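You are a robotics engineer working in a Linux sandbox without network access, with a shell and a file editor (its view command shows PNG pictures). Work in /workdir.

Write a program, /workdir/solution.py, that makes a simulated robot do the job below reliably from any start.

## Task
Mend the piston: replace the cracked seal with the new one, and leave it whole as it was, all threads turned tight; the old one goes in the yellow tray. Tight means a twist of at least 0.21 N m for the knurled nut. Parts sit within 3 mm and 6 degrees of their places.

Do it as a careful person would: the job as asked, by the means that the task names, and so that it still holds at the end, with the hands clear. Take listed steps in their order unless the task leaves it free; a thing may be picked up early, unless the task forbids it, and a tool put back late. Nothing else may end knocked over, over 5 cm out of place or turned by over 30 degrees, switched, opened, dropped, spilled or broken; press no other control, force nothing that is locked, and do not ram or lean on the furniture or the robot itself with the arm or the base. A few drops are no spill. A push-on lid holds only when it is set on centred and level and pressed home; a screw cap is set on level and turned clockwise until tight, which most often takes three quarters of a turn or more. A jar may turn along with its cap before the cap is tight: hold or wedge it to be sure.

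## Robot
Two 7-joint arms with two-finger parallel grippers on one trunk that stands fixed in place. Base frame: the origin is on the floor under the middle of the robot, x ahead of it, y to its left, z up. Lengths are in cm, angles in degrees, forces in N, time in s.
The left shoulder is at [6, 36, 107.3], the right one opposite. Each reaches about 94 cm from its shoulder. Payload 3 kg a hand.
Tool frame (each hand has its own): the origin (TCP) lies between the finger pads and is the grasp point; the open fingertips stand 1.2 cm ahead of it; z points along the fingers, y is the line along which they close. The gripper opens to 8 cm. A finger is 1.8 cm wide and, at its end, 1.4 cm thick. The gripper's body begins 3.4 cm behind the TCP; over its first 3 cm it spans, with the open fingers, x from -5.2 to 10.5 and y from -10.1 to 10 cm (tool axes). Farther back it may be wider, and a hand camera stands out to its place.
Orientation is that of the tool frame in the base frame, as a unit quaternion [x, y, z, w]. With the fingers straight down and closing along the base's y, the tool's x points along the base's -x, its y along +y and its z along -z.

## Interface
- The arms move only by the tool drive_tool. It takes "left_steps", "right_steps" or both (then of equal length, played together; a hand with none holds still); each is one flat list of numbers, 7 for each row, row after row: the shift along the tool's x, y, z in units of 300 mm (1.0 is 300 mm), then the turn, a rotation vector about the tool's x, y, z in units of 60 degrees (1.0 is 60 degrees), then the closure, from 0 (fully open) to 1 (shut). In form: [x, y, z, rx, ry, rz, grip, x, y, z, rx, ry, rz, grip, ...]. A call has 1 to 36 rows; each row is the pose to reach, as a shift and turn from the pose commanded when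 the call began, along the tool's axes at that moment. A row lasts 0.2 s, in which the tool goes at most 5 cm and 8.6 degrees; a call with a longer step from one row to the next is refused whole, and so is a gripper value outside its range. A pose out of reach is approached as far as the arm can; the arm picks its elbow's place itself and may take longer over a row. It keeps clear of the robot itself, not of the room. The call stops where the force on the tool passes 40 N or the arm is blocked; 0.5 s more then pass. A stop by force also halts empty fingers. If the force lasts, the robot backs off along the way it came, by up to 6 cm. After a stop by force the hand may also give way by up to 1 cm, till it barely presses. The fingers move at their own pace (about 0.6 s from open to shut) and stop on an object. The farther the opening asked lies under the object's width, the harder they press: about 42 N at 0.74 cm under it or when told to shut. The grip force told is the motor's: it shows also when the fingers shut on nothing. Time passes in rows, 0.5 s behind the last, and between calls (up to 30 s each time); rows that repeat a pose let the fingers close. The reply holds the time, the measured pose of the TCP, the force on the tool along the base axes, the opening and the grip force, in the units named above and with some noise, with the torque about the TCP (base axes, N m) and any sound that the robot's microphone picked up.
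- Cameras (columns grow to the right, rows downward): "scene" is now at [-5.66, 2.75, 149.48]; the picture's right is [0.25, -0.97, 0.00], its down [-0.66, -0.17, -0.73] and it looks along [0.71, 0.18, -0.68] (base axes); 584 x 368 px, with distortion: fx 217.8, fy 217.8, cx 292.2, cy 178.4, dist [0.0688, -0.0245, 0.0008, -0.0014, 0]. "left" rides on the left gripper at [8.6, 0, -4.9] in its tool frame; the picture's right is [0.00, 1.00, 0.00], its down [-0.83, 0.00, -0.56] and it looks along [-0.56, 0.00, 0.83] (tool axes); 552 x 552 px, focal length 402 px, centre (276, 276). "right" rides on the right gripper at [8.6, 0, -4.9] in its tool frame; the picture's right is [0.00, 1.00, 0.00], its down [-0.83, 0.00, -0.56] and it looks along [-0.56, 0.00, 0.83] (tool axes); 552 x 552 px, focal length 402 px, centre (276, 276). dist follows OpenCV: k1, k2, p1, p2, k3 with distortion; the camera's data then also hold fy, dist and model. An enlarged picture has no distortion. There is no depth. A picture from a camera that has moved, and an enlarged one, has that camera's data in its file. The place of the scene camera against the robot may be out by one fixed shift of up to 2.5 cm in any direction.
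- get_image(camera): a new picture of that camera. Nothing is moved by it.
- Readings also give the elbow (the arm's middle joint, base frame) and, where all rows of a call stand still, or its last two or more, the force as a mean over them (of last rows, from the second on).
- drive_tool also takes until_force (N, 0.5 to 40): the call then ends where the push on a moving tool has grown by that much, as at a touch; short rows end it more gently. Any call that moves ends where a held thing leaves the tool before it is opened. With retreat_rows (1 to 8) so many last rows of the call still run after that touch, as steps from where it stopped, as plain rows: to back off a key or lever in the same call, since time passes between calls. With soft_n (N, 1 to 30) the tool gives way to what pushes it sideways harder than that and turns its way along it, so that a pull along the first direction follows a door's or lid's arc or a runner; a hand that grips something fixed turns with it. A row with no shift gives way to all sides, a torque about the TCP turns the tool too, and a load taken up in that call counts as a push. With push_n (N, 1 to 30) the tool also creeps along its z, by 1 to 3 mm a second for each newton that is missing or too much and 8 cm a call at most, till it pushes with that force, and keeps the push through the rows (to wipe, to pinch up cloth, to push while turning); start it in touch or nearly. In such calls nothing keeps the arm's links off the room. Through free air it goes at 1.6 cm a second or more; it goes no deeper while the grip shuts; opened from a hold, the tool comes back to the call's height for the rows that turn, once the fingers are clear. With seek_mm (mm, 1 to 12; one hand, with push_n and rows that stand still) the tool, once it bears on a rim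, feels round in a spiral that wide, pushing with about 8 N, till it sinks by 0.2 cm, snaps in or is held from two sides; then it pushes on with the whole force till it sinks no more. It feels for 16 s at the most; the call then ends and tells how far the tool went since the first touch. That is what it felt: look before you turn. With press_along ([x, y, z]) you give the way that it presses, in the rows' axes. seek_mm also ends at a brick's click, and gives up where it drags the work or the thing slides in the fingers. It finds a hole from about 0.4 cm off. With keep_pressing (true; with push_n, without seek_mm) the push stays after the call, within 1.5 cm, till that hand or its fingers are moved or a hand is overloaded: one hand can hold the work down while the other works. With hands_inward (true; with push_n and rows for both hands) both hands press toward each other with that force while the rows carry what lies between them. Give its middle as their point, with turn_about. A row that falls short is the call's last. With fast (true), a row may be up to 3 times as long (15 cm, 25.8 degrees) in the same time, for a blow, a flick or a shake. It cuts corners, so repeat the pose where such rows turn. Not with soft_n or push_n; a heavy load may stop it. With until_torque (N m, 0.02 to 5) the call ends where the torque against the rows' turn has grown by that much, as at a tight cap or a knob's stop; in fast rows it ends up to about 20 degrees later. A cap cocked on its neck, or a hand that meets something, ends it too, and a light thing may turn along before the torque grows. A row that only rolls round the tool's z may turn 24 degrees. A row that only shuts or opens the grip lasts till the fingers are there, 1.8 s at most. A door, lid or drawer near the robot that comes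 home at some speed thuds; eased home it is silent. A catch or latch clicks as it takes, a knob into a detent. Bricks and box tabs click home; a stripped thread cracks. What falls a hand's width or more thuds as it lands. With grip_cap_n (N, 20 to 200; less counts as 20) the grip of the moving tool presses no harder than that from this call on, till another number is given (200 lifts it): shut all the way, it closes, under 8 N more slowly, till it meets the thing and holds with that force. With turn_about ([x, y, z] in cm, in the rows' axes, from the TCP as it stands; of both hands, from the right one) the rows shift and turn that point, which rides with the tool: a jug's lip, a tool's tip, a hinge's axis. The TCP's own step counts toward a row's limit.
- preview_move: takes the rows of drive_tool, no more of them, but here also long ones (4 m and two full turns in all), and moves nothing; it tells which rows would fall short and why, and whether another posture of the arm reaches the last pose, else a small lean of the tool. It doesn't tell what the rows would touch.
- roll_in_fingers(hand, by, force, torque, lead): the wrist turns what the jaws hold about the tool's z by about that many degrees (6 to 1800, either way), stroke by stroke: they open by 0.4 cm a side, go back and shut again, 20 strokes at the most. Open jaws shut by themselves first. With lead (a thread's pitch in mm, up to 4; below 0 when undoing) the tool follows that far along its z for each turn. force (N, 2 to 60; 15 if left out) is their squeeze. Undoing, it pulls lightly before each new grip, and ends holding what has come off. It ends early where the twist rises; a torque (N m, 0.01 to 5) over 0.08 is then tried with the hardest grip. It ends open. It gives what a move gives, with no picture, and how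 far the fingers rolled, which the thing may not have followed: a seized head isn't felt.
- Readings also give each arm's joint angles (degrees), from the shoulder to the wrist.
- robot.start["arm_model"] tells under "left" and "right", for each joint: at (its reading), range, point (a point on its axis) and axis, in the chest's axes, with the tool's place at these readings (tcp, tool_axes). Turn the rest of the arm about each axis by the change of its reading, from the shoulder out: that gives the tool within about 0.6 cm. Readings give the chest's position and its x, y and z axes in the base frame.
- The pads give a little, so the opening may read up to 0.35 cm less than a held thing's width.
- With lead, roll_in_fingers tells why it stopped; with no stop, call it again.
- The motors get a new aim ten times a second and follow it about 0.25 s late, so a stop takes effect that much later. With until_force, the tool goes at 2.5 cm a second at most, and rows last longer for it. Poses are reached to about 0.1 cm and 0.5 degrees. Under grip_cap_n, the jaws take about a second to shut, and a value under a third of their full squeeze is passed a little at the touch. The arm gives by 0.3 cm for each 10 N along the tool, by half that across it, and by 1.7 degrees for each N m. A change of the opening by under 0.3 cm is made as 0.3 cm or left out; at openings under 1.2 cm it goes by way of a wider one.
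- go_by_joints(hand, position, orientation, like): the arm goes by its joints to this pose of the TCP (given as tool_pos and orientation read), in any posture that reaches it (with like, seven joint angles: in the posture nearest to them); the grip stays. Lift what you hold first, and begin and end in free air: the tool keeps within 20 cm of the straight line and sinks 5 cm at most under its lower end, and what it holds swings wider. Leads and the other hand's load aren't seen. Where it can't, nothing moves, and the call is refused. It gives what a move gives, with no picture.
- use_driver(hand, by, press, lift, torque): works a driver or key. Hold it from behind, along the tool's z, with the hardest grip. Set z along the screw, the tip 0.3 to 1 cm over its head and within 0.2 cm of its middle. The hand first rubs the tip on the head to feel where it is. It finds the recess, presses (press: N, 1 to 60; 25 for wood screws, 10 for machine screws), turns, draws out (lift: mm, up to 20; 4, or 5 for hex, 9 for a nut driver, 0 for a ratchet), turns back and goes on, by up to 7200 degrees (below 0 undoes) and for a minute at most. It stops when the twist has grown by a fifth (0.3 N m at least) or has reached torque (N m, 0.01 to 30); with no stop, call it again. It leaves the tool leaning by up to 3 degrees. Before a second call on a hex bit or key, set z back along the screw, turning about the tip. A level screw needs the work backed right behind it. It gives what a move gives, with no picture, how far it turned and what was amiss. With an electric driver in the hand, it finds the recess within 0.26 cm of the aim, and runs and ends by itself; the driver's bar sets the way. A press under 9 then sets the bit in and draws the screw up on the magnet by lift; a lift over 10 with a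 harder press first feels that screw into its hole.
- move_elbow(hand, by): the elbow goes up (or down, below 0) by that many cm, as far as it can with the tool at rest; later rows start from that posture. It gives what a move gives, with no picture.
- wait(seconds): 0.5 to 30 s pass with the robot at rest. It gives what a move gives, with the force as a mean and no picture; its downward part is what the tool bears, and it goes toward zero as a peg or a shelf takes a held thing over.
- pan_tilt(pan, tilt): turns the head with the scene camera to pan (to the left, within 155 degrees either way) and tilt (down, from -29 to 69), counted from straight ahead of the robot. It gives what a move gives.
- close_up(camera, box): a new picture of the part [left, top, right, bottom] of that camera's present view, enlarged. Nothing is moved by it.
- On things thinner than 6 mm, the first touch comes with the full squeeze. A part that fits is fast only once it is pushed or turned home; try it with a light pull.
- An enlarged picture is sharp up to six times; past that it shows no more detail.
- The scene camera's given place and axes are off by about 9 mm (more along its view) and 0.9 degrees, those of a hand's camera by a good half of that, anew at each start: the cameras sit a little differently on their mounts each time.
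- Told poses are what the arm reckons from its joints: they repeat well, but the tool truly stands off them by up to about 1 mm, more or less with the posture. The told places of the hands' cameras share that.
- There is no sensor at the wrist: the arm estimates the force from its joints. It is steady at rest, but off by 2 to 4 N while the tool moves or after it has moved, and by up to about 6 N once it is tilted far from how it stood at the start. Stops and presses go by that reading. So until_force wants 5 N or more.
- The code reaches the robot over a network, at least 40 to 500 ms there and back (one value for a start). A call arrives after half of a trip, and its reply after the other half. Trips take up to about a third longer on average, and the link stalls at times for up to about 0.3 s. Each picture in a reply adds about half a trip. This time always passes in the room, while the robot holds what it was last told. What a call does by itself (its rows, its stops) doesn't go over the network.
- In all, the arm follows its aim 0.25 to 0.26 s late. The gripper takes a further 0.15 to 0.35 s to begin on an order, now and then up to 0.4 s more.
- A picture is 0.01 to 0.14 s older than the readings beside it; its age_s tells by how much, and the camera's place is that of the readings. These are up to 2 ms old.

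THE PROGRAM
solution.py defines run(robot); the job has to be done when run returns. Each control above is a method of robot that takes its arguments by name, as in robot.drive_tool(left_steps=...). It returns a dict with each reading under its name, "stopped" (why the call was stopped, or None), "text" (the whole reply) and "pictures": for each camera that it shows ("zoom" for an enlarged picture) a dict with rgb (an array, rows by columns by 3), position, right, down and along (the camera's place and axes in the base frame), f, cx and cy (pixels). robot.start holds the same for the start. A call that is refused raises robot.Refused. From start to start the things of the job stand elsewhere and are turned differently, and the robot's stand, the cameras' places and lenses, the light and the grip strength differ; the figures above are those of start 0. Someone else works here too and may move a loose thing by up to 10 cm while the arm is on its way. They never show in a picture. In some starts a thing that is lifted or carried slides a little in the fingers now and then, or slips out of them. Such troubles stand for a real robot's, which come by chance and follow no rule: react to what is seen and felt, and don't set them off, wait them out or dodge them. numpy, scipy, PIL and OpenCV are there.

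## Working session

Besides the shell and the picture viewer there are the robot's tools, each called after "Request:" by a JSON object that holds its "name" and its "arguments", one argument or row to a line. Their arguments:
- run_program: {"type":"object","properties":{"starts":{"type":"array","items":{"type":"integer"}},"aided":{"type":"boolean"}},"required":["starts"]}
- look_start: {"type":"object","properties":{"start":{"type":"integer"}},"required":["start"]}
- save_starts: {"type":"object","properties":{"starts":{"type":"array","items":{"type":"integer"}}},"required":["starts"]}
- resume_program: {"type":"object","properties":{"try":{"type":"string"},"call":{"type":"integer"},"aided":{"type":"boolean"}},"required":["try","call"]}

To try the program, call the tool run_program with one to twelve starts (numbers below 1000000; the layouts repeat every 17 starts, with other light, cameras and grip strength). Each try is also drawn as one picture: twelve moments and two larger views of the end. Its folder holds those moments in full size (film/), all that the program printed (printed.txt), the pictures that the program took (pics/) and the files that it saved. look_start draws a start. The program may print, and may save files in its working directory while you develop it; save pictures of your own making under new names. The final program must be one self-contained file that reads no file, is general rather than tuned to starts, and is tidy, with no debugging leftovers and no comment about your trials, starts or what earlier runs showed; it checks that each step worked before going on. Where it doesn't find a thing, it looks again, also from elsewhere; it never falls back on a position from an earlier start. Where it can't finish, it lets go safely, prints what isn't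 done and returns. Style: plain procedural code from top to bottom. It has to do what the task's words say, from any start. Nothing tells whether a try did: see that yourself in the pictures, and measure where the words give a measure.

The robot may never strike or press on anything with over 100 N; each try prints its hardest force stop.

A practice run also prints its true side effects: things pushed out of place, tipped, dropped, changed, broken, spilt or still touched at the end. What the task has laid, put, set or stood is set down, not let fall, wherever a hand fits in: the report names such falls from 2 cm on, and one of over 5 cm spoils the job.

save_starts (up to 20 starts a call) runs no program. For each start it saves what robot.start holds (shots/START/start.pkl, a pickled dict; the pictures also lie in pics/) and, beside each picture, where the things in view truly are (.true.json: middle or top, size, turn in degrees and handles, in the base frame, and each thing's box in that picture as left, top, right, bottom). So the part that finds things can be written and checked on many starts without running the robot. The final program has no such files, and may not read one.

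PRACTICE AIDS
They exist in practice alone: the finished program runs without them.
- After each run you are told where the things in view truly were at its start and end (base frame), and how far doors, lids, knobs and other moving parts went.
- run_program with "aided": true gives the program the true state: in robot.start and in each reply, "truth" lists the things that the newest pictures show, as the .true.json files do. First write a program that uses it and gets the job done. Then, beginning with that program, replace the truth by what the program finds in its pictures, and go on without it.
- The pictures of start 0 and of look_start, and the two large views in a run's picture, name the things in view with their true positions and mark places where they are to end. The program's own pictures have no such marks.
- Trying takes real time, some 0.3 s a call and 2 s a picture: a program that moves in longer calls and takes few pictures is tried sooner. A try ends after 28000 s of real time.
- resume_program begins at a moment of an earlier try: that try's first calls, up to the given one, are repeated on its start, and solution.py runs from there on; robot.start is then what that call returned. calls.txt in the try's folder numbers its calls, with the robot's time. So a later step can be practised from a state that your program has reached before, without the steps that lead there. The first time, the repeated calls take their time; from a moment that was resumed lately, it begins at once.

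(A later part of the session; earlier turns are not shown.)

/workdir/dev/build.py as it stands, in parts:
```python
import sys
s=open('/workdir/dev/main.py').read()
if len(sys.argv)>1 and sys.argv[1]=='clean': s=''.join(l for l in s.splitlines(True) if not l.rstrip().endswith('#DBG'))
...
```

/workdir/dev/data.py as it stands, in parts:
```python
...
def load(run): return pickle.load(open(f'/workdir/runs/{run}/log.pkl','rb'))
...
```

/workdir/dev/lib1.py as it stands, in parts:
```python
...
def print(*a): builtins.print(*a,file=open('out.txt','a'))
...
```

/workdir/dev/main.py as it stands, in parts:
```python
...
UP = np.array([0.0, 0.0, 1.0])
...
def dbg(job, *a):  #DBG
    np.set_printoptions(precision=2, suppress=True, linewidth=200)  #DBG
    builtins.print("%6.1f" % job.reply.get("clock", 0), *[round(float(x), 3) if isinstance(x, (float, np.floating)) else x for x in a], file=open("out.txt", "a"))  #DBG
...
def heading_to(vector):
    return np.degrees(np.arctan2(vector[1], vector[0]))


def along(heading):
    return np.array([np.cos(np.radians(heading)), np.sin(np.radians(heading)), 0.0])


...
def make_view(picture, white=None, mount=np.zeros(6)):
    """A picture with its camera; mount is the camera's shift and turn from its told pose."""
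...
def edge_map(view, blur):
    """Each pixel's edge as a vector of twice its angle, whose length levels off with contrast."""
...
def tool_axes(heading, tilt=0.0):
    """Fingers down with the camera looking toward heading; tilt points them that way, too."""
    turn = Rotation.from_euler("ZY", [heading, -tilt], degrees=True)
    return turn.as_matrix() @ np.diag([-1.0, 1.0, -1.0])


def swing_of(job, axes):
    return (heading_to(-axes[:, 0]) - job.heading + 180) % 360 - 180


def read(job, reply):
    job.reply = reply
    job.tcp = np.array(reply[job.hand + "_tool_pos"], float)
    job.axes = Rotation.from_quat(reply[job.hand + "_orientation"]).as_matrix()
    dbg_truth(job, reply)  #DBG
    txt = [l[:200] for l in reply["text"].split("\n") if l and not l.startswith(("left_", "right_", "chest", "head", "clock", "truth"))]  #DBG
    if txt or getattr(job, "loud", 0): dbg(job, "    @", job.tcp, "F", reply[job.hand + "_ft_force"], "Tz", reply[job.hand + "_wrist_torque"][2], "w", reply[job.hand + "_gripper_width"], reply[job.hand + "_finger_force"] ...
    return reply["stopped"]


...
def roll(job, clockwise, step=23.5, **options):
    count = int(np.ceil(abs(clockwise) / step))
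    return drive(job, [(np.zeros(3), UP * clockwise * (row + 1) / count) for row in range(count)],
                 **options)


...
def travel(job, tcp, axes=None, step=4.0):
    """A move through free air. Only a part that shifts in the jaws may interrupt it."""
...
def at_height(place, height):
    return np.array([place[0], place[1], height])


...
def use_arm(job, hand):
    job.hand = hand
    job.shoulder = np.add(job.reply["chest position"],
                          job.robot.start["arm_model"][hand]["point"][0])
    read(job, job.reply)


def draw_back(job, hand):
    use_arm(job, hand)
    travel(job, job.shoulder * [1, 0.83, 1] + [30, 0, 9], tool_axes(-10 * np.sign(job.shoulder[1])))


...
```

```bash
cd /workdir && cat dev/build.py && python - <<'E'
import re
s=open('dev/main.py').read()
s=s.replace('''if l and not l.startswith(("left_", "right_", "chest", "head", "clock", "truth"))]  #DBG
''','''if l and not l.startswith(("left_", "right_", "chest", "head", "clock", "truth", "stops so far", "hardest")) and "joints allow" not in l]  #DBG
    np.set_printoptions(precision=2, suppress=True, linewidth=200); builtins.print("%6.1f" % reply["clock"], job.hand[0], job.tcp, "sw %.0f" % swing_of(job, job.axes), "el", reply[job.hand + "_elbow"], reply[job.hand + "_joint angles"], "F", reply[job.hand + "_ft_force"], "T", reply[job.hand + "_wrist_torque"], "w", reply[job.hand + "_gripper_width"], reply[job.hand + "_finger_force"], (reply["stopped"] or "")[:60], file=open("trace.txt", "a"))  #DBG
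''')
open('dev/main.py','w').write(s)
E
cat > /tmp/exp.py <<'E'

def run(robot):
    job = SimpleNamespace(robot=robot, reply=robot.start, opening=8.0, heading=0.0, piston=np.array([70,-21.5,81.6]),
                          mount=np.zeros(6), held=None, views=[], left_at={}, table=74.0)
    draw_back(job, "left")
    use_arm(job, "right")
    job.heading = heading_to(job.piston - job.shoulder)
    def el(by):
        r = robot.move_elbow(hand="right", by=by); read(job, r); dbg(job, "elbow", by, r["right_elbow"], r["text"][-300:])
    P = job.piston + 8*UP
    travel(job, P + 16*UP - 12*along(job.heading), tool_axes(job.heading))
    for sw in (0, 50, 100, 50, 0, -50, -100, 0):
        travel(job, P, tool_axes(job.heading + sw))
    el(10)
    for sw in (50, 100, 50, 0, -50, -100, 0):
        travel(job, P, tool_axes(job.heading + sw))
    for rep in range(2):
        heading = heading_to(job.piston)
        station = at_height(job.piston, job.table + 30) - 21 * along(heading)
        travel(job, at_height(job.tcp, job.table + 20) - 4 * along(heading))
        for side in (24, -24):
            travel(job, station, tool_axes(heading + side, 14))
            if rep: el(10)
        travel(job, P + 6*UP, tool_axes(job.heading))
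        el(10)
        travel(job, P, tool_axes(job.heading))
    for k in range(2):
        roll(job, -100); roll(job, 200); roll(job, -100)
E
cat dev/main.py /tmp/exp.py > solution.py
```

```text
import sys
s=open('/workdir/dev/main.py').read()
if len(sys.argv)>1 and sys.argv[1]=='clean': s=''.join(l for l in s.splitlines(True) if not l.rstrip().endswith('#DBG'))
open('/workdir/solution.py','w').write(s)
```

Request:
{"name": "run_program", "arguments": {
  "starts": [3]
}}

```text
start 3: the program ran to its end; ended at 77 s after 38 calls; force stops 0; side effects: none; picture: runs/012_start3/film.png
truly, at the start (base frame, cm): new seal middle [63.5, -15.9, 74.5], turned 161.0 degrees; brass crown disc middle [70.0, -21.5, 83.1], turned -90.0 degrees; knurled nut middle [70.0, -21.5, 84.4], turned -90.0 degrees; cracked seal middle [70.0, -21.5, 82.1], turned -90.0 degrees; tray top [61.7, -30.4, 74.4], turned -118.0 degrees; walnut tamper grip middle [64.0, 4.0, 75.8], turned -90.0 degrees; brass pommel middle [57.8, 2.0, 74.9], turned -90.0 degrees; blue levelling collar middle [71.8, 3.0, 74.5], turned -90.0 degrees; tamping disc middle [80.5, 3.3, 77.7], turned -90.0 degrees; red towel middle [71.3, 33.3, 76.2], its own corners [[65.7, 32.7, 74.3], [72.6, 22.7, 75.3], [76.1, 26.5, 74.3], [69.2, 44.8, 74.3]], 22% lying open; yellow tray middle [61.7, -30.4, 75.1], turned -118.0 degrees
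truly, at the end (base frame, cm): new seal middle [63.5, -15.9, 74.5], turned 161.0 degrees; brass crown disc middle [70.0, -21.5, 83.1], turned -90.0 degrees; knurled nut middle [70.0, -21.5, 84.4], turned -90.0 degrees; cracked seal middle [70.0, -21.5, 82.1], turned -90.0 degrees; tray top [61.7, -30.4, 74.4], turned -118.0 degrees; yellow tray middle [61.7, -30.4, 75.1], turned -118.0 degrees; leaflet middle [95.9, -24.7, 87.3], turned -110.0 degrees; blue levelling collar middle [71.8, 3.0, 74.5], turned -90.0 degrees; walnut tamper grip middle [64.0, 4.0, 75.8], turned -90.0 degrees; brass pommel middle [57.8, 2.0, 74.9], turned -90.0 degrees; tamping disc middle [80.5, 3.3, 77.7], turned -90.0 degrees
```

```bash
cd /workdir && cut -c1-135 runs/012_start3/trace.txt; cat runs/012_start3/out.txt | cut -c1-250
```

```text
   0.0 l [ 58.32   3.46 103.25] sw 0 el [19.41, 28.3, 136.1] [26.9, 13.7, 5.3, 106.5, -1.5, 59.9, 32.8] F [0.0, 0.0, 0.0] T [0.0, 0.0, 
   2.8 l [ 36.    29.82 116.27] sw -10 el [-10.41, 42.3, 134.91] [18.7, -47.0, -5.2, 145.9, -3.8, 81.0, 5.6] F [-0.4, 0.9, -0.1] T [0.0
   2.8 r [ 38.9  -40.01 112.82] sw 0 el [-8.8, -35.01, 136.41] [-4.8, -41.6, -1.8, 148.0, -1.2, 73.7, -5.8] F [1.1, 0.9, 0.2] T [-0.07,
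   5.2 r [ 58.29 -24.15 105.57] sw -0 el [13.38, -34.2, 139.11] [3.8, -1.1, 8.9, 122.2, 0.1, 58.8, 0.1] F [0.6, 1.6, 0.3] T [-0.11, 0.0
   7.0 r [ 69.96 -21.4   89.57] sw 0 el [28.89, -32.59, 130.4] [5.8, 30.6, 7.8, 102.7, -5.1, 47.1, 2.9] F [0.3, 1.1, 0.1] T [-0.12, 0.0
   9.4 r [ 70.01 -21.56  89.65] sw 50 el [29.3, -34.42, 130.11] [-1.8, 31.4, 16.2, 102.4, -11.4, 47.8, -42.9] F [1.2, 1.1, 1.1] T [-0.0
  11.6 r [ 70.   -21.43  89.61] sw 100 el [29.71, -36.3, 129.71] [-9.2, 33.0, 24.7, 102.1, -18.1, 48.7, -88.8] F [0.3, -0.4, -0.7] T [0
  13.8 r [ 70.03 -21.53  89.64] sw 50 el [29.28, -34.41, 130.09] [-1.7, 31.5, 16.0, 102.3, -10.9, 47.9, -43.1] F [2.0, 0.6, -0.2] T [-0
  16.1 r [ 69.99 -21.52  89.51] sw 0 el [28.9, -32.51, 130.31] [6.2, 30.7, 7.3, 102.4, -4.7, 47.3, 2.6] F [1.9, 1.2, -0.6] T [-0.01, 0.
  18.3 r [ 69.95 -21.52  89.63] sw -50 el [28.39, -30.5, 130.38] [14.4, 30.2, -1.8, 102.7, 1.1, 46.9, 49.6] F [0.7, 0.3, -0.3] T [0.07,
  20.6 r [ 69.98 -21.48  89.6 ] sw -100 el [27.99, -28.59, 130.3] [22.4, 30.9, -10.6, 102.3, 7.0, 47.6, 95.8] F [1.0, 1.0, -0.4] T [-0.
  24.2 r [ 70.08 -21.48  89.56] sw 0 el [28.9, -32.3, 130.29] [6.7, 30.7, 6.8, 102.4, -4.8, 47.3, 2.9] F [1.2, 0.8, 0.2] T [-0.07, 0.01
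  25.1 r [ 70.08 -21.48  89.58] sw -0 el [28.9, -32.3, 130.29] [6.7, 30.6, 6.7, 102.4, -4.8, 47.3, 2.9] F [1.3, 0.9, 0.2] T [-0.08, 0.0
  27.4 r [ 70.03 -21.53  89.68] sw 50 el [29.19, -34.29, 130.2] [-1.2, 31.2, 15.5, 102.5, -10.7, 47.5, -43.7] F [1.4, 0.2, 0.4] T [0.02
  29.6 r [ 69.97 -21.5   89.55] sw 100 el [29.8, -36.19, 129.69] [-8.6, 33.0, 23.9, 101.9, -17.2, 49.0, -89.1] F [0.8, 0.6, -1.3] T [-0
  31.9 r [ 69.96 -21.49  89.59] sw 50 el [29.2, -34.29, 130.19] [-1.1, 31.3, 15.4, 102.6, -10.3, 47.5, -43.7] F [2.7, 0.4, 0.3] T [0.03
  34.3 r [ 70.03 -21.46  89.62] sw 0 el [28.9, -32.21, 130.31] [7.2, 30.7, 6.3, 102.2, -4.7, 47.6, 2.9] F [0.4, -0.7, -1.0] T [0.06, 0.
  36.6 r [ 69.98 -21.47  89.59] sw -50 el [28.41, -30.39, 130.49] [14.7, 30.2, -2.2, 102.9, 1.9, 46.6, 48.6] F [1.8, 1.0, 0.2] T [-0.1,
  38.8 r [ 70.03 -21.54  89.6 ] sw -100 el [27.98, -28.49, 130.31] [22.9, 30.8, -11.2, 102.5, 7.6, 47.3, 95.4] F [0.0, 0.5, -0.5] T [-0
  42.5 r [ 69.99 -21.51  89.59] sw 0 el [28.8, -32.2, 130.38] [7.4, 30.5, 6.0, 102.5, -4.4, 47.4, 2.7] F [1.1, 1.3, 1.1] T [-0.14, 0.02
  43.7 r [ 66.13 -20.34  93.99] sw -0 el [24.79, -32.3, 133.81] [8.1, 21.3, 7.0, 110.1, -3.6, 49.0, 4.2] F [1.0, -0.1, -1.2] T [0.14, 0
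  45.5 r [ 49.93 -15.42 104.09] sw -6 el [5.41, -34.28, 139.9] [13.5, -14.6, 12.4, 143.2, -1.8, 38.0, 20.3] F [0.4, 1.9, 0.2] T [-0.16,
  47.8 r [ 50.   -15.32 104.05] sw -54 el [6.71, -32.6, 139.81] [4.7, -11.7, 23.5, 137.3, -11.5, 48.7, 76.2] F [0.2, 0.5, -0.3] T [-0.0
  50.6 r [ 69.93 -21.55  95.4 ] sw -0 el [27.4, -35.0, 132.01] [-4.7, 26.9, 19.7, 100.6, -10.3, 54.7, 6.4] F [0.5, 0.0, -0.4] T [-0.05,
  51.6 r [ 69.93 -21.53  95.43] sw -0 el [27.4, -35.0, 132.01] [-4.7, 26.8, 19.7, 100.7, -10.3, 54.6, 6.5] F [0.4, 0.0, -0.4] T [-0.05,
  52.8 r [ 70.02 -21.45  89.57] sw -0 el [29.41, -34.8, 129.99] [-3.4, 31.7, 18.0, 102.4, -12.5, 47.8, 8.0] F [1.0, 0.6, 1.0] T [0.04, 
  54.0 r [ 66.18 -20.32  93.99] sw -0 el [25.27, -34.51, 133.61] [-4.1, 22.3, 20.0, 110.1, -9.8, 49.1, 8.4] F [2.0, 0.4, 2.0] T [-0.01,
  55.9 r [ 49.89 -15.33 104.02] sw -6 el [4.51, -32.49, 139.69] [0.6, -15.7, 25.5, 143.3, 3.0, 37.8, 16.7] F [1.4, -0.6, -0.4] T [0.11,
  56.9 r [ 49.89 -15.35 103.98] sw -5 el [4.59, -32.51, 139.7] [0.7, -15.7, 25.5, 143.3, 3.0, 37.9, 16.6] F [0.9, -0.5, -0.6] T [0.13, 
  59.1 r [ 49.93 -15.32 104.  ] sw -54 el [5.7, -30.81, 139.5] [-10.0, -13.7, 37.8, 137.6, -6.2, 48.1, 72.6] F [0.8, 1.2, -0.7] T [-0.1
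  60.1 r [ 49.93 -15.32 104.  ] sw -54 el [5.7, -30.81, 139.5] [-10.0, -13.8, 37.8, 137.6, -6.2, 48.1, 72.5] F [0.9, 1.2, -0.7] T [-0.1
  62.9 r [ 69.96 -21.49  95.53] sw 0 el [27.93, -37.59, 131.4] [-15.8, 29.3, 32.6, 100.5, -18.3, 55.6, 11.2] F [0.5, 1.2, 0.1] T [-0.16
  64.2 r [ 69.97 -21.47  95.56] sw -0 el [27.51, -35.81, 131.91] [-8.7, 27.4, 24.3, 100.7, -13.0, 54.7, 8.1] F [1.4, 1.2, -0.4] T [-0.0
  65.4 r [ 69.99 -21.49  89.59] sw 0 el [29.72, -35.8, 129.79] [-7.0, 32.6, 22.2, 101.9, -15.9, 48.8, 9.9] F [1.3, 1.1, -0.6] T [-0.13,
  67.1 r [ 70.07 -21.54  89.58] sw 100 el [30.61, -39.83, 128.5] [-20.6, 37.4, 38.2, 101.0, -28.7, 52.0, -83.1] F [0.4, 0.5, -0.2] T [-
  69.5 r [ 69.99 -21.51  89.57] sw -100 el [28.61, -31.41, 130.43] [10.7, 30.4, 2.4, 102.6, -2.2, 47.1, 101.7] F [0.6, 1.7, 0.2] T [-0.
  71.3 r [ 69.98 -21.5   89.53] sw 0 el [29.49, -35.41, 129.91] [-5.4, 32.2, 20.3, 102.3, -14.7, 48.1, 9.0] F [1.3, 0.8, -0.3] T [-0.16
  73.1 r [ 70.03 -21.56  89.61] sw 100 el [30.49, -39.61, 128.61] [-20.2, 37.1, 37.7, 101.2, -28.6, 51.7, -82.7] F [1.3, 1.7, -0.1] T [
  75.7 r [ 69.99 -21.57  89.59] sw -100 el [28.6, -31.39, 130.4] [10.8, 30.4, 2.1, 102.6, -1.6, 47.1, 101.2] F [1.1, 0.7, -0.9] T [0.0,
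  77.3 r [ 69.97 -21.46  89.67] sw 1 el [29.52, -35.31, 130.01] [-5.2, 32.0, 20.2, 102.2, -14.7, 48.5, 8.7] F [0.2, -0.1, -0.9] T [0.02
  25.1     @ [ 70.08 -21.48  89.58] F [1.3, 0.9, 0.2] Tz 0.08 w 8.0 0.0 ['right hand out of reach, approached as far as the arm can: row 1'] 
  25.1 elbow 10 [28.9, -32.3, 130.29] force: 0.0
right_joint angles: [6.7, 30.6, 6.7, 102.4, -4.8, 47.3, 2.9]
right_elbow: [28.9, -32.3, 130.29]
right hand out of reach, approached as far as the arm can: row 1
chest position: [0.0, -0.0, 107.3]
chest axes: [[1.0, 0.0, 0.0], [0.0, 1.0, 0.0], [0.0, 0.0, 1.0]]
head pan, tilt: [-13.9, 44.2]
  51.6     @ [ 69.93 -21.53  95.43] F [0.4, 0.0, -0.4] Tz 0.0 w 8.0 0.0 ['right hand out of reach, approached as far as the arm can: row 1'] 
  51.6 elbow 10 [27.4, -35.0, 132.01] ce: 0.0
right_joint angles: [-4.7, 26.8, 19.7, 100.7, -10.3, 54.6, 6.5]
right_elbow: [27.4, -35.0, 132.01]
right hand out of reach, approached as far as the arm can: row 1
chest position: [0.0, -0.0, 107.3]
chest axes: [[1.0, 0.0, 0.0], [0.0, 1.0, 0.0], [0.0, 0.0, 1.0]]
head pan, tilt: [-13.9, 44.2]
  56.9     @ [ 49.89 -15.35 103.98] F [0.9, -0.5, -0.6] Tz 0.21 w 8.0 0.0 ['right hand out of reach, approached as far as the arm can: row 1'] 
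  56.9 elbow 10 [4.59, -32.51, 139.7] rce: 0.0
right_joint angles: [0.7, -15.7, 25.5, 143.3, 3.0, 37.9, 16.6]
right_elbow: [4.59, -32.51, 139.7]
right hand out of reach, approached as far as the arm can: row 1
chest position: [0.0, -0.0, 107.3]
chest axes: [[1.0, 0.0, 0.0], [0.0, 1.0, 0.0], [0.0, 0.0, 1.0]]
head pan, tilt: [-13.9, 44.2]
  60.1     @ [ 49.93 -15.32 104.  ] F [0.9, 1.2, -0.7] Tz 0.03 w 8.0 0.1 ['right hand out of reach, approached as far as the arm can: row 1'] 
  60.1 elbow 10 [5.7, -30.81, 139.5] e: 0.1
right_joint angles: [-10.0, -13.8, 37.8, 137.6, -6.2, 48.1, 72.5]
right_elbow: [5.7, -30.81, 139.5]
right hand out of reach, approached as far as the arm can: row 1
chest position: [0.0, -0.0, 107.3]
chest axes: [[1.0, 0.0, 0.0], [0.0, 1.0, 0.0], [0.0, 0.0, 1.0]]
head pan, tilt: [-13.9, 44.2]
  64.2     @ [ 69.97 -21.47  95.56] F [1.4, 1.2, -0.4] Tz 0.06 w 8.0 0.0 ['right hand out of reach, approached as far as the arm can: row 1'] 
  64.2 elbow 10 [27.51, -35.81, 131.91] : 0.0
right_joint angles: [-8.7, 27.4, 24.3, 100.7, -13.0, 54.7, 8.1]
right_elbow: [27.51, -35.81, 131.91]
right hand out of reach, approached as far as the arm can: row 1
chest position: [0.0, -0.0, 107.3]
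chest axes: [[1.0, 0.0, 0.0], [0.0, 1.0, 0.0], [0.0, 0.0, 1.0]]
head pan, tilt: [-13.9, 44.2]
```

```bash
cd /workdir && awk '$1>465' runs/011_start0/out.txt | sed -e 's/"left joints allow[^"]*",\? \?//' | grep -v '\[\] *$' | cut -c1-260 | head -80
```

```text
 465.6     @ [68.28 30.79 85.62] F [1.4, 2.5, 1.5] Tz -0.09 w 2.95 20.9 [] {'knu': ([68.2, 30.8, 84.8], 56.0, 0)}
 465.6 screw 3 0.399 -100.438 20.9 
 466.9     @ [68.3  30.78 85.76] F [2.0, 0.8, 1.3] Tz -0.07 w 4.37 0.0 [] {'knu': ([68.2, 30.8, 84.8], 57.0, 0)}
 472.5   fit 30 nut [68.31 30.8  84.05] off [-0.   -0.02 -0.07] lean 0.338 q 0.598 
 476.6     @ [68.29 30.79 85.68] F [0.3, 3.9, 1.7] Tz -0.1 w 2.83 19.4 [] {'knu': ([68.2, 30.8, 84.8], -140.0, 0)}
 476.6 screw 4 0.327 -100.278 19.4 
 478.6     @ [68.29 30.79 85.69] F [1.2, 0.2, 1.4] Tz -0.07 w 4.42 0.0 [] {'knu': ([68.2, 30.8, 84.8], -141.0, 0)}
 484.4   fit 31 nut [68.3  30.8  83.97] off [-0.   -0.   -0.08] lean 0.363 q 0.585 
 488.4     @ [68.28 30.72 85.56] F [0.9, 0.8, 1.6] Tz 0.0 w 2.95 20.1 [] {'knu': ([68.2, 30.8, 84.7], 19.0, 0)}
 488.4 screw 5 0.251 -100.368 20.1 
 493.2   fit 32 nut [68.3  30.8  83.88] off [-0.01  0.   -0.09] lean 0.305 q 0.574 
 498.1     @ [68.27 30.73 85.43] F [2.4, 1.8, 1.3] Tz -0.08 w 2.83 18.9 [] {'knu': ([68.2, 30.8, 84.6], -176.0, 0)}
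 498.1 screw 6 0.162 -100.278 18.9 
 504.7   fit 33 nut [68.33 30.78 83.84] off [ 0.04 -0.01 -0.04] lean 0.363 q 0.578 
 510.3     @ [68.26 30.7  85.31] F [3.3, -0.9, 1.5] Tz -0.06 w 2.95 20.4 [] {'knu': ([68.2, 30.8, 84.6], -16.0, 0)}
 510.3 screw 7 0.122 -100.278 20.4 
 511.6     @ [68.24 30.79 85.44] F [1.8, 1.5, 1.3] Tz -0.12 w 4.37 0.1 [] {'knu': ([68.2, 30.8, 84.6], -17.0, 0)}
 516.2   fit 34 nut [68.33 30.77 83.77] off [-0.   -0.02 -0.07] lean 0.358 q 0.59 
 520.3     @ [68.27 30.73 85.4 ] F [1.9, -1.3, 1.3] Tz -0.19 w 2.83 18.7 [] {'knu': ([68.2, 30.8, 84.5], 148.0, 0)}
 520.3 screw 8 0.049 -100.277 18.7 
 527.1   fit 35 nut [68.32 30.81 83.7 ] off [-0.01  0.04 -0.07] lean 0.377 q 0.573 
 539.3     @ [68.28 30.76 85.28] F [0.3, 1.5, 0.9] Tz 0.04 w 2.92 37.7 [] {'knu': ([68.2, 30.8, 84.5], 88.0, 0)}
 539.3 tighten 60.091 None 
 551.9     @ [68.3  30.74 85.25] F [2.9, 1.0, 2.4] Tz -0.12 w 2.82 41.8 [] {'knu': ([68.2, 30.8, 84.5], 28.0, 0)}
 551.9 tighten 60.013 None 
 568.5     @ [68.21 30.78 85.27] F [0.4, 4.0, 3.3] Tz -0.16 w 2.92 38.1 [] {'knu': ([68.2, 30.8, 84.4], -33.0, 0)}
 568.5 tighten 60.233 None 
 581.1     @ [68.31 30.7  85.28] F [1.9, -0.6, 2.0] Tz -0.04 w 2.92 37.6 [] {'knu': ([68.2, 30.8, 84.4], -93.0, 0)}
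 581.1 tighten 60.233 None 
 595.9     @ [68.28 30.75 85.16] F [2.8, -1.1, 2.5] Tz -0.06 w 2.82 34.4 [] {'knu': ([68.2, 30.8, 84.4], -152.0, 0)}
 595.9 tighten 59.538 None 
 604.5     @ [68.29 30.74 85.28] F [1.5, 0.9, 2.3] Tz -0.08 w 2.91 37.1 ['stopped in row 12 (left hand): the torque grew by the amount asked; the commanded pose is now the measured one'] {'knu': ([68.2, 30.8, 84.4], -174.0, 0)}
 604.5 tighten 22.284 stopped in row 12 (left hand): the torque grew by the amount asked; the commanded pose is now the measured one 
 610.7     @ [68.33 30.74 85.29] F [0.4, 0.5, 1.9] Tz -0.2 w 2.82 34.0 ['stopped in row 7 (left hand): the torque grew by the amount asked; the commanded pose is now the measured one'] 
 610.7 tighten 10.824 stopped in row 7 (left hand): the torque grew by the amount asked; the commanded pose is now the measured one 
 616.9     @ [68.38 30.74 85.28] F [0.9, 1.4, 1.8] Tz -0.29 w 2.82 33.6 ['stopped in row 8 (left hand): the torque grew by the amount asked; the commanded pose is now the measured one'] {'knu': ([68.2, 30.8, 84.4], -176.0, 0)}
 616.9 tighten 11.855 stopped in row 8 (left hand): the torque grew by the amount asked; the commanded pose is now the measured one 
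 618.1     @ [68.38 30.74 85.28] F [1.0, 1.0, 1.6] Tz -0.02 w 4.41 0.1 [] {'knu': ([68.2, 30.8, 84.4], -175.0, 0)}
 621.3   fit 36 nut [68.34 30.72 83.65] off [ 0.04 -0.04 -0.57] lean 0.342 q 0.653 
 625.6 END 
```

```bash
cd /workdir && cat runs/011_start{0,3}/out.txt | sed -e 's/"\(left\|right\) joints allow[^"]*",\? \?//' -e 's/; the commanded pose.*got"//' | grep -B1 -A1 'force on the tool changed' | grep -v '^--' | cut -c1-150 | head -120
```

```text
  36.8     @ [68.25 30.8  86.53] F [0.4, 0.6, 1.3] Tz 0.23 w 1.62 0.2 [] 
  38.3     @ [68.26 30.79 86.52] F [0.4, 1.4, 1.5] Tz 0.09 w 1.62 0.1 ["stopped in row 4 (left hand): the force on the tool changed by as much as was 
  38.3 touch [68.26 30.79 86.52] -0.014
 145.7 unscrew 8 [68.28 30.63 85.9 ] [28.3, 29.7, 130.39] 92.7 
 147.0     @ [68.28 30.63 85.9 ] F [1.1, 0.4, 1.4] Tz -0.07 w 2.92 37.4 ["stopped in row 3 (left hand): the force on the tool changed by as much as wa
 148.0     @ [68.28 30.63 85.91] F [1.3, 0.3, 1.6] Tz -0.11 w 4.42 0.0 [] 
 157.5 unscrew 9 [68.27 30.71 85.94] [28.31, 29.89, 130.4] 92.2 
 158.8     @ [68.27 30.71 85.94] F [-0.8, 2.0, 2.1] Tz -0.03 w 2.81 41.4 ["stopped in row 3 (left hand): the force on the tool changed by as much as w
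 159.9     @ [68.28 30.71 85.96] F [0.6, 1.9, 2.7] Tz -0.02 w 4.41 0.1 [] 
 205.4     @ [58.79 35.34 76.42] F [2.2, 0.9, 2.2] Tz -0.11 w 2.92 37.9 [] {'knu': ([58.8, 35.3, 75.5], -154.0, 0)}
 207.8     @ [58.86 35.36 75.69] F [1.7, 1.9, 2.8] Tz -0.02 w 2.92 39.0 ["stopped in row 9 (left hand): the force on the tool changed by as much as wa
 207.8 set down nut [58.86 35.36 75.69] 0.019 
 269.3     @ [58.63 26.41 76.19] F [1.1, 0.3, 0.7] Tz 0.06 w 3.85 37.2 [] {'bra': ([58.5, 26.4, 74.7], -16.0, 1)}
 270.9     @ [58.76 26.46 76.  ] F [1.3, 1.9, 1.5] Tz 0.09 w 3.85 37.3 ["stopped in row 5 (left hand): the force on the tool changed by as much as was
 272.3     @ [58.71 26.41 76.01] F [1.2, 2.4, 2.1] Tz -0.01 w 3.85 36.8 ["stopped in row 4 (left hand): the force on the tool changed by as much as wa
 272.3 set down crown disc [58.71 26.41 76.01] 0.489 
 304.4     @ [77.29 15.49 76.5 ] F [0.2, 1.2, 2.2] Tz 0.14 w 3.42 5.1 [] {'cra': ([77.2, 15.5, 75.9], -81.0, 0)}
 306.9     @ [77.32 15.48 75.74] F [0.3, 1.9, 2.6] Tz 0.2 w 3.42 4.4 ["stopped in row 9 (left hand): the force on the tool changed by as much as was a
 306.9 set down old seal [77.32 15.48 75.74] -0.131 
 347.7     @ [68.32 30.82 83.88] F [1.3, -0.7, 2.5] Tz -0.04 w 4.3 38.1 [] {'new': ([68.3, 30.8, 82.8], -66.0, 0)}
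 349.8     @ [68.29 30.82 83.12] F [0.6, 0.6, 3.1] Tz 0.0 w 4.3 38.9 ["stopped in row 7 (left hand): the force on the tool changed by as much as was a
 349.8 slid new seal [68.29 30.82 83.12] -0.044 
 381.9     @ [68.24 30.76 84.84] F [1.7, 0.9, 0.7] Tz -0.05 w 3.89 41.2 [] {'bra': ([68.2, 30.8, 83.8], -16.0, 0)}
 384.4     @ [68.28 30.77 84.13] F [1.4, 0.9, 1.4] Tz -0.04 w 3.89 42.0 ["stopped in row 8 (left hand): the force on the tool changed by as much as wa
 384.4 slid crown disc [68.28 30.77 84.13] -0.062 
 416.4     @ [68.3  30.77 86.66] F [0.7, 2.3, 2.2] Tz 0.04 w 2.92 39.8 [] {'knu': ([68.1, 30.9, 85.9], -154.0, 0)}
 418.6     @ [68.35 30.69 85.93] F [0.9, 1.5, 2.1] Tz -0.02 w 2.92 40.0 ["stopped in row 8 (left hand): the force on the tool changed by as much as wa
 418.6 slid nut [68.35 30.69 85.93] -0.106 
  36.6     @ [ 69.96 -21.56  86.42] F [2.0, 1.5, 0.4] Tz 0.04 w 1.59 0.0 [] 
  38.0     @ [ 69.97 -21.55  86.42] F [1.9, 1.3, 0.5] Tz 0.05 w 1.59 0.1 ["stopped in row 4 (right hand): the force on the tool changed by as much as 
  38.0 touch [ 69.97 -21.55  86.42] 0.035
 144.2 unscrew 8 [ 69.95 -21.37  85.72] [32.41, -42.4, 125.51] -77.0 
 145.5     @ [ 69.95 -21.37  85.72] F [1.7, 1.0, -0.9] Tz 0.12 w 2.82 41.4 ["stopped in row 3 (right hand): the force on the tool changed by as much a
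 146.7     @ [ 69.95 -21.37  85.72] F [1.4, 0.5, -0.8] Tz 0.09 w 4.42 0.1 [] 
 156.0 unscrew 9 [ 69.97 -21.41  85.8 ] [32.31, -42.41, 125.6] -76.8 
 157.3     @ [ 69.97 -21.41  85.8 ] F [1.3, 1.9, 1.0] Tz 0.05 w 2.94 38.0 ["stopped in row 3 (right hand): the force on the tool changed by as much as
 158.8     @ [ 69.97 -21.42  85.8 ] F [1.2, 1.2, 0.2] Tz 0.02 w 4.45 0.1 [] 
 184.6     @ [ 71.29 -11.07  76.21] F [1.0, 0.7, 0.3] Tz 0.12 w 2.82 42.0 [] {'knu': ([71.3, -11.0, 75.5], 101.0, 0)}
 187.3     @ [ 71.36 -11.15  75.51] F [1.4, 1.1, -0.3] Tz 0.15 w 2.82 41.5 ["stopped in row 9 (right hand): the force on the tool changed by as much a
 187.3 set down nut [ 71.36 -11.15  75.51] -0.058 
 231.6     @ [ 69.95 -21.29  88.6 ] F [-0.2, 0.4, -0.9] Tz 0.0 w 3.96 41.5 ['the right forearm leant on something, up to 43 N', 'hardest press of base
 233.6     @ [ 69.99 -21.33  86.33] F [1.3, 0.5, 0.4] Tz 0.12 w 3.89 38.1 ['hardest press of base, trunk or arm so far: 41 N', 'stops so far: 2', "sto
 235.7     @ [ 69.96 -21.39  84.01] F [0.9, -1.7, -1.4] Tz 0.1 w 3.89 38.0 ['hardest press of base, trunk or arm so far: 41 N', 'stops so far: 2', "st
 236.9     @ [ 69.97 -21.39  84.01] F [0.7, -1.9, 0.1] Tz 0.12 w 3.89 37.7 ['hardest press of base, trunk or arm so far: 41 N', 'stops so far: 2', "st
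 238.1     @ [ 69.89 -21.26  83.99] F [0.8, 1.0, -0.7] Tz 0.12 w 5.59 0.0 ['hardest press of base, trunk or arm so far: 41 N', 'stops so far: 2'] 
```

```bash
cd /workdir && cat > dev/t20.py <<'E'
import sys, pickle, json, glob
sys.path.insert(0,'dev')
from main import *
from PIL import Image
ims=[]
for f in ['runs/011_start6/pics/140_left.png','runs/011_start3/pics/169_right.png','runs/011_start13/pics/146_left.png','runs/011_start6/pics/040_left.png','runs/011_start3/pics/038_right.png',sorted(glob.glob('runs/011_start0/pics/*_left.png'))[2]]:
    p=json.load(open(f[:-3]+'json')); p['rgb']=np.array(Image.open(f).convert('RGB'))
    v=make_view(p)
    e=np.linalg.norm(edge_map(v,1.5),axis=2)
    im=np.dstack([(e>0.2)*120+(e>0.3)*135,(e>0.4)*255,(e>0.12)*120]).astype(np.uint8)
    ims.append(im)
    print(f, np.percentile(e[:150],[50,70]))
Image.fromarray(np.vstack([np.hstack(ims[:3]),np.hstack(ims[3:])])).save('/tmp/m.png')
E
python dev/t20.py
```

```text
runs/011_start6/pics/140_left.png [0.11846942 0.15818333]
runs/011_start3/pics/169_right.png [0.18499908 0.26208069]
runs/011_start13/pics/146_left.png [0.07305017 0.1119039 ]
runs/011_start6/pics/040_left.png [0.13989963 0.29616033]
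runs/011_start3/pics/038_right.png [0.18950748 0.32154957]
runs/011_start0/pics/040_left.png [0.14543337 0.28590834]
```

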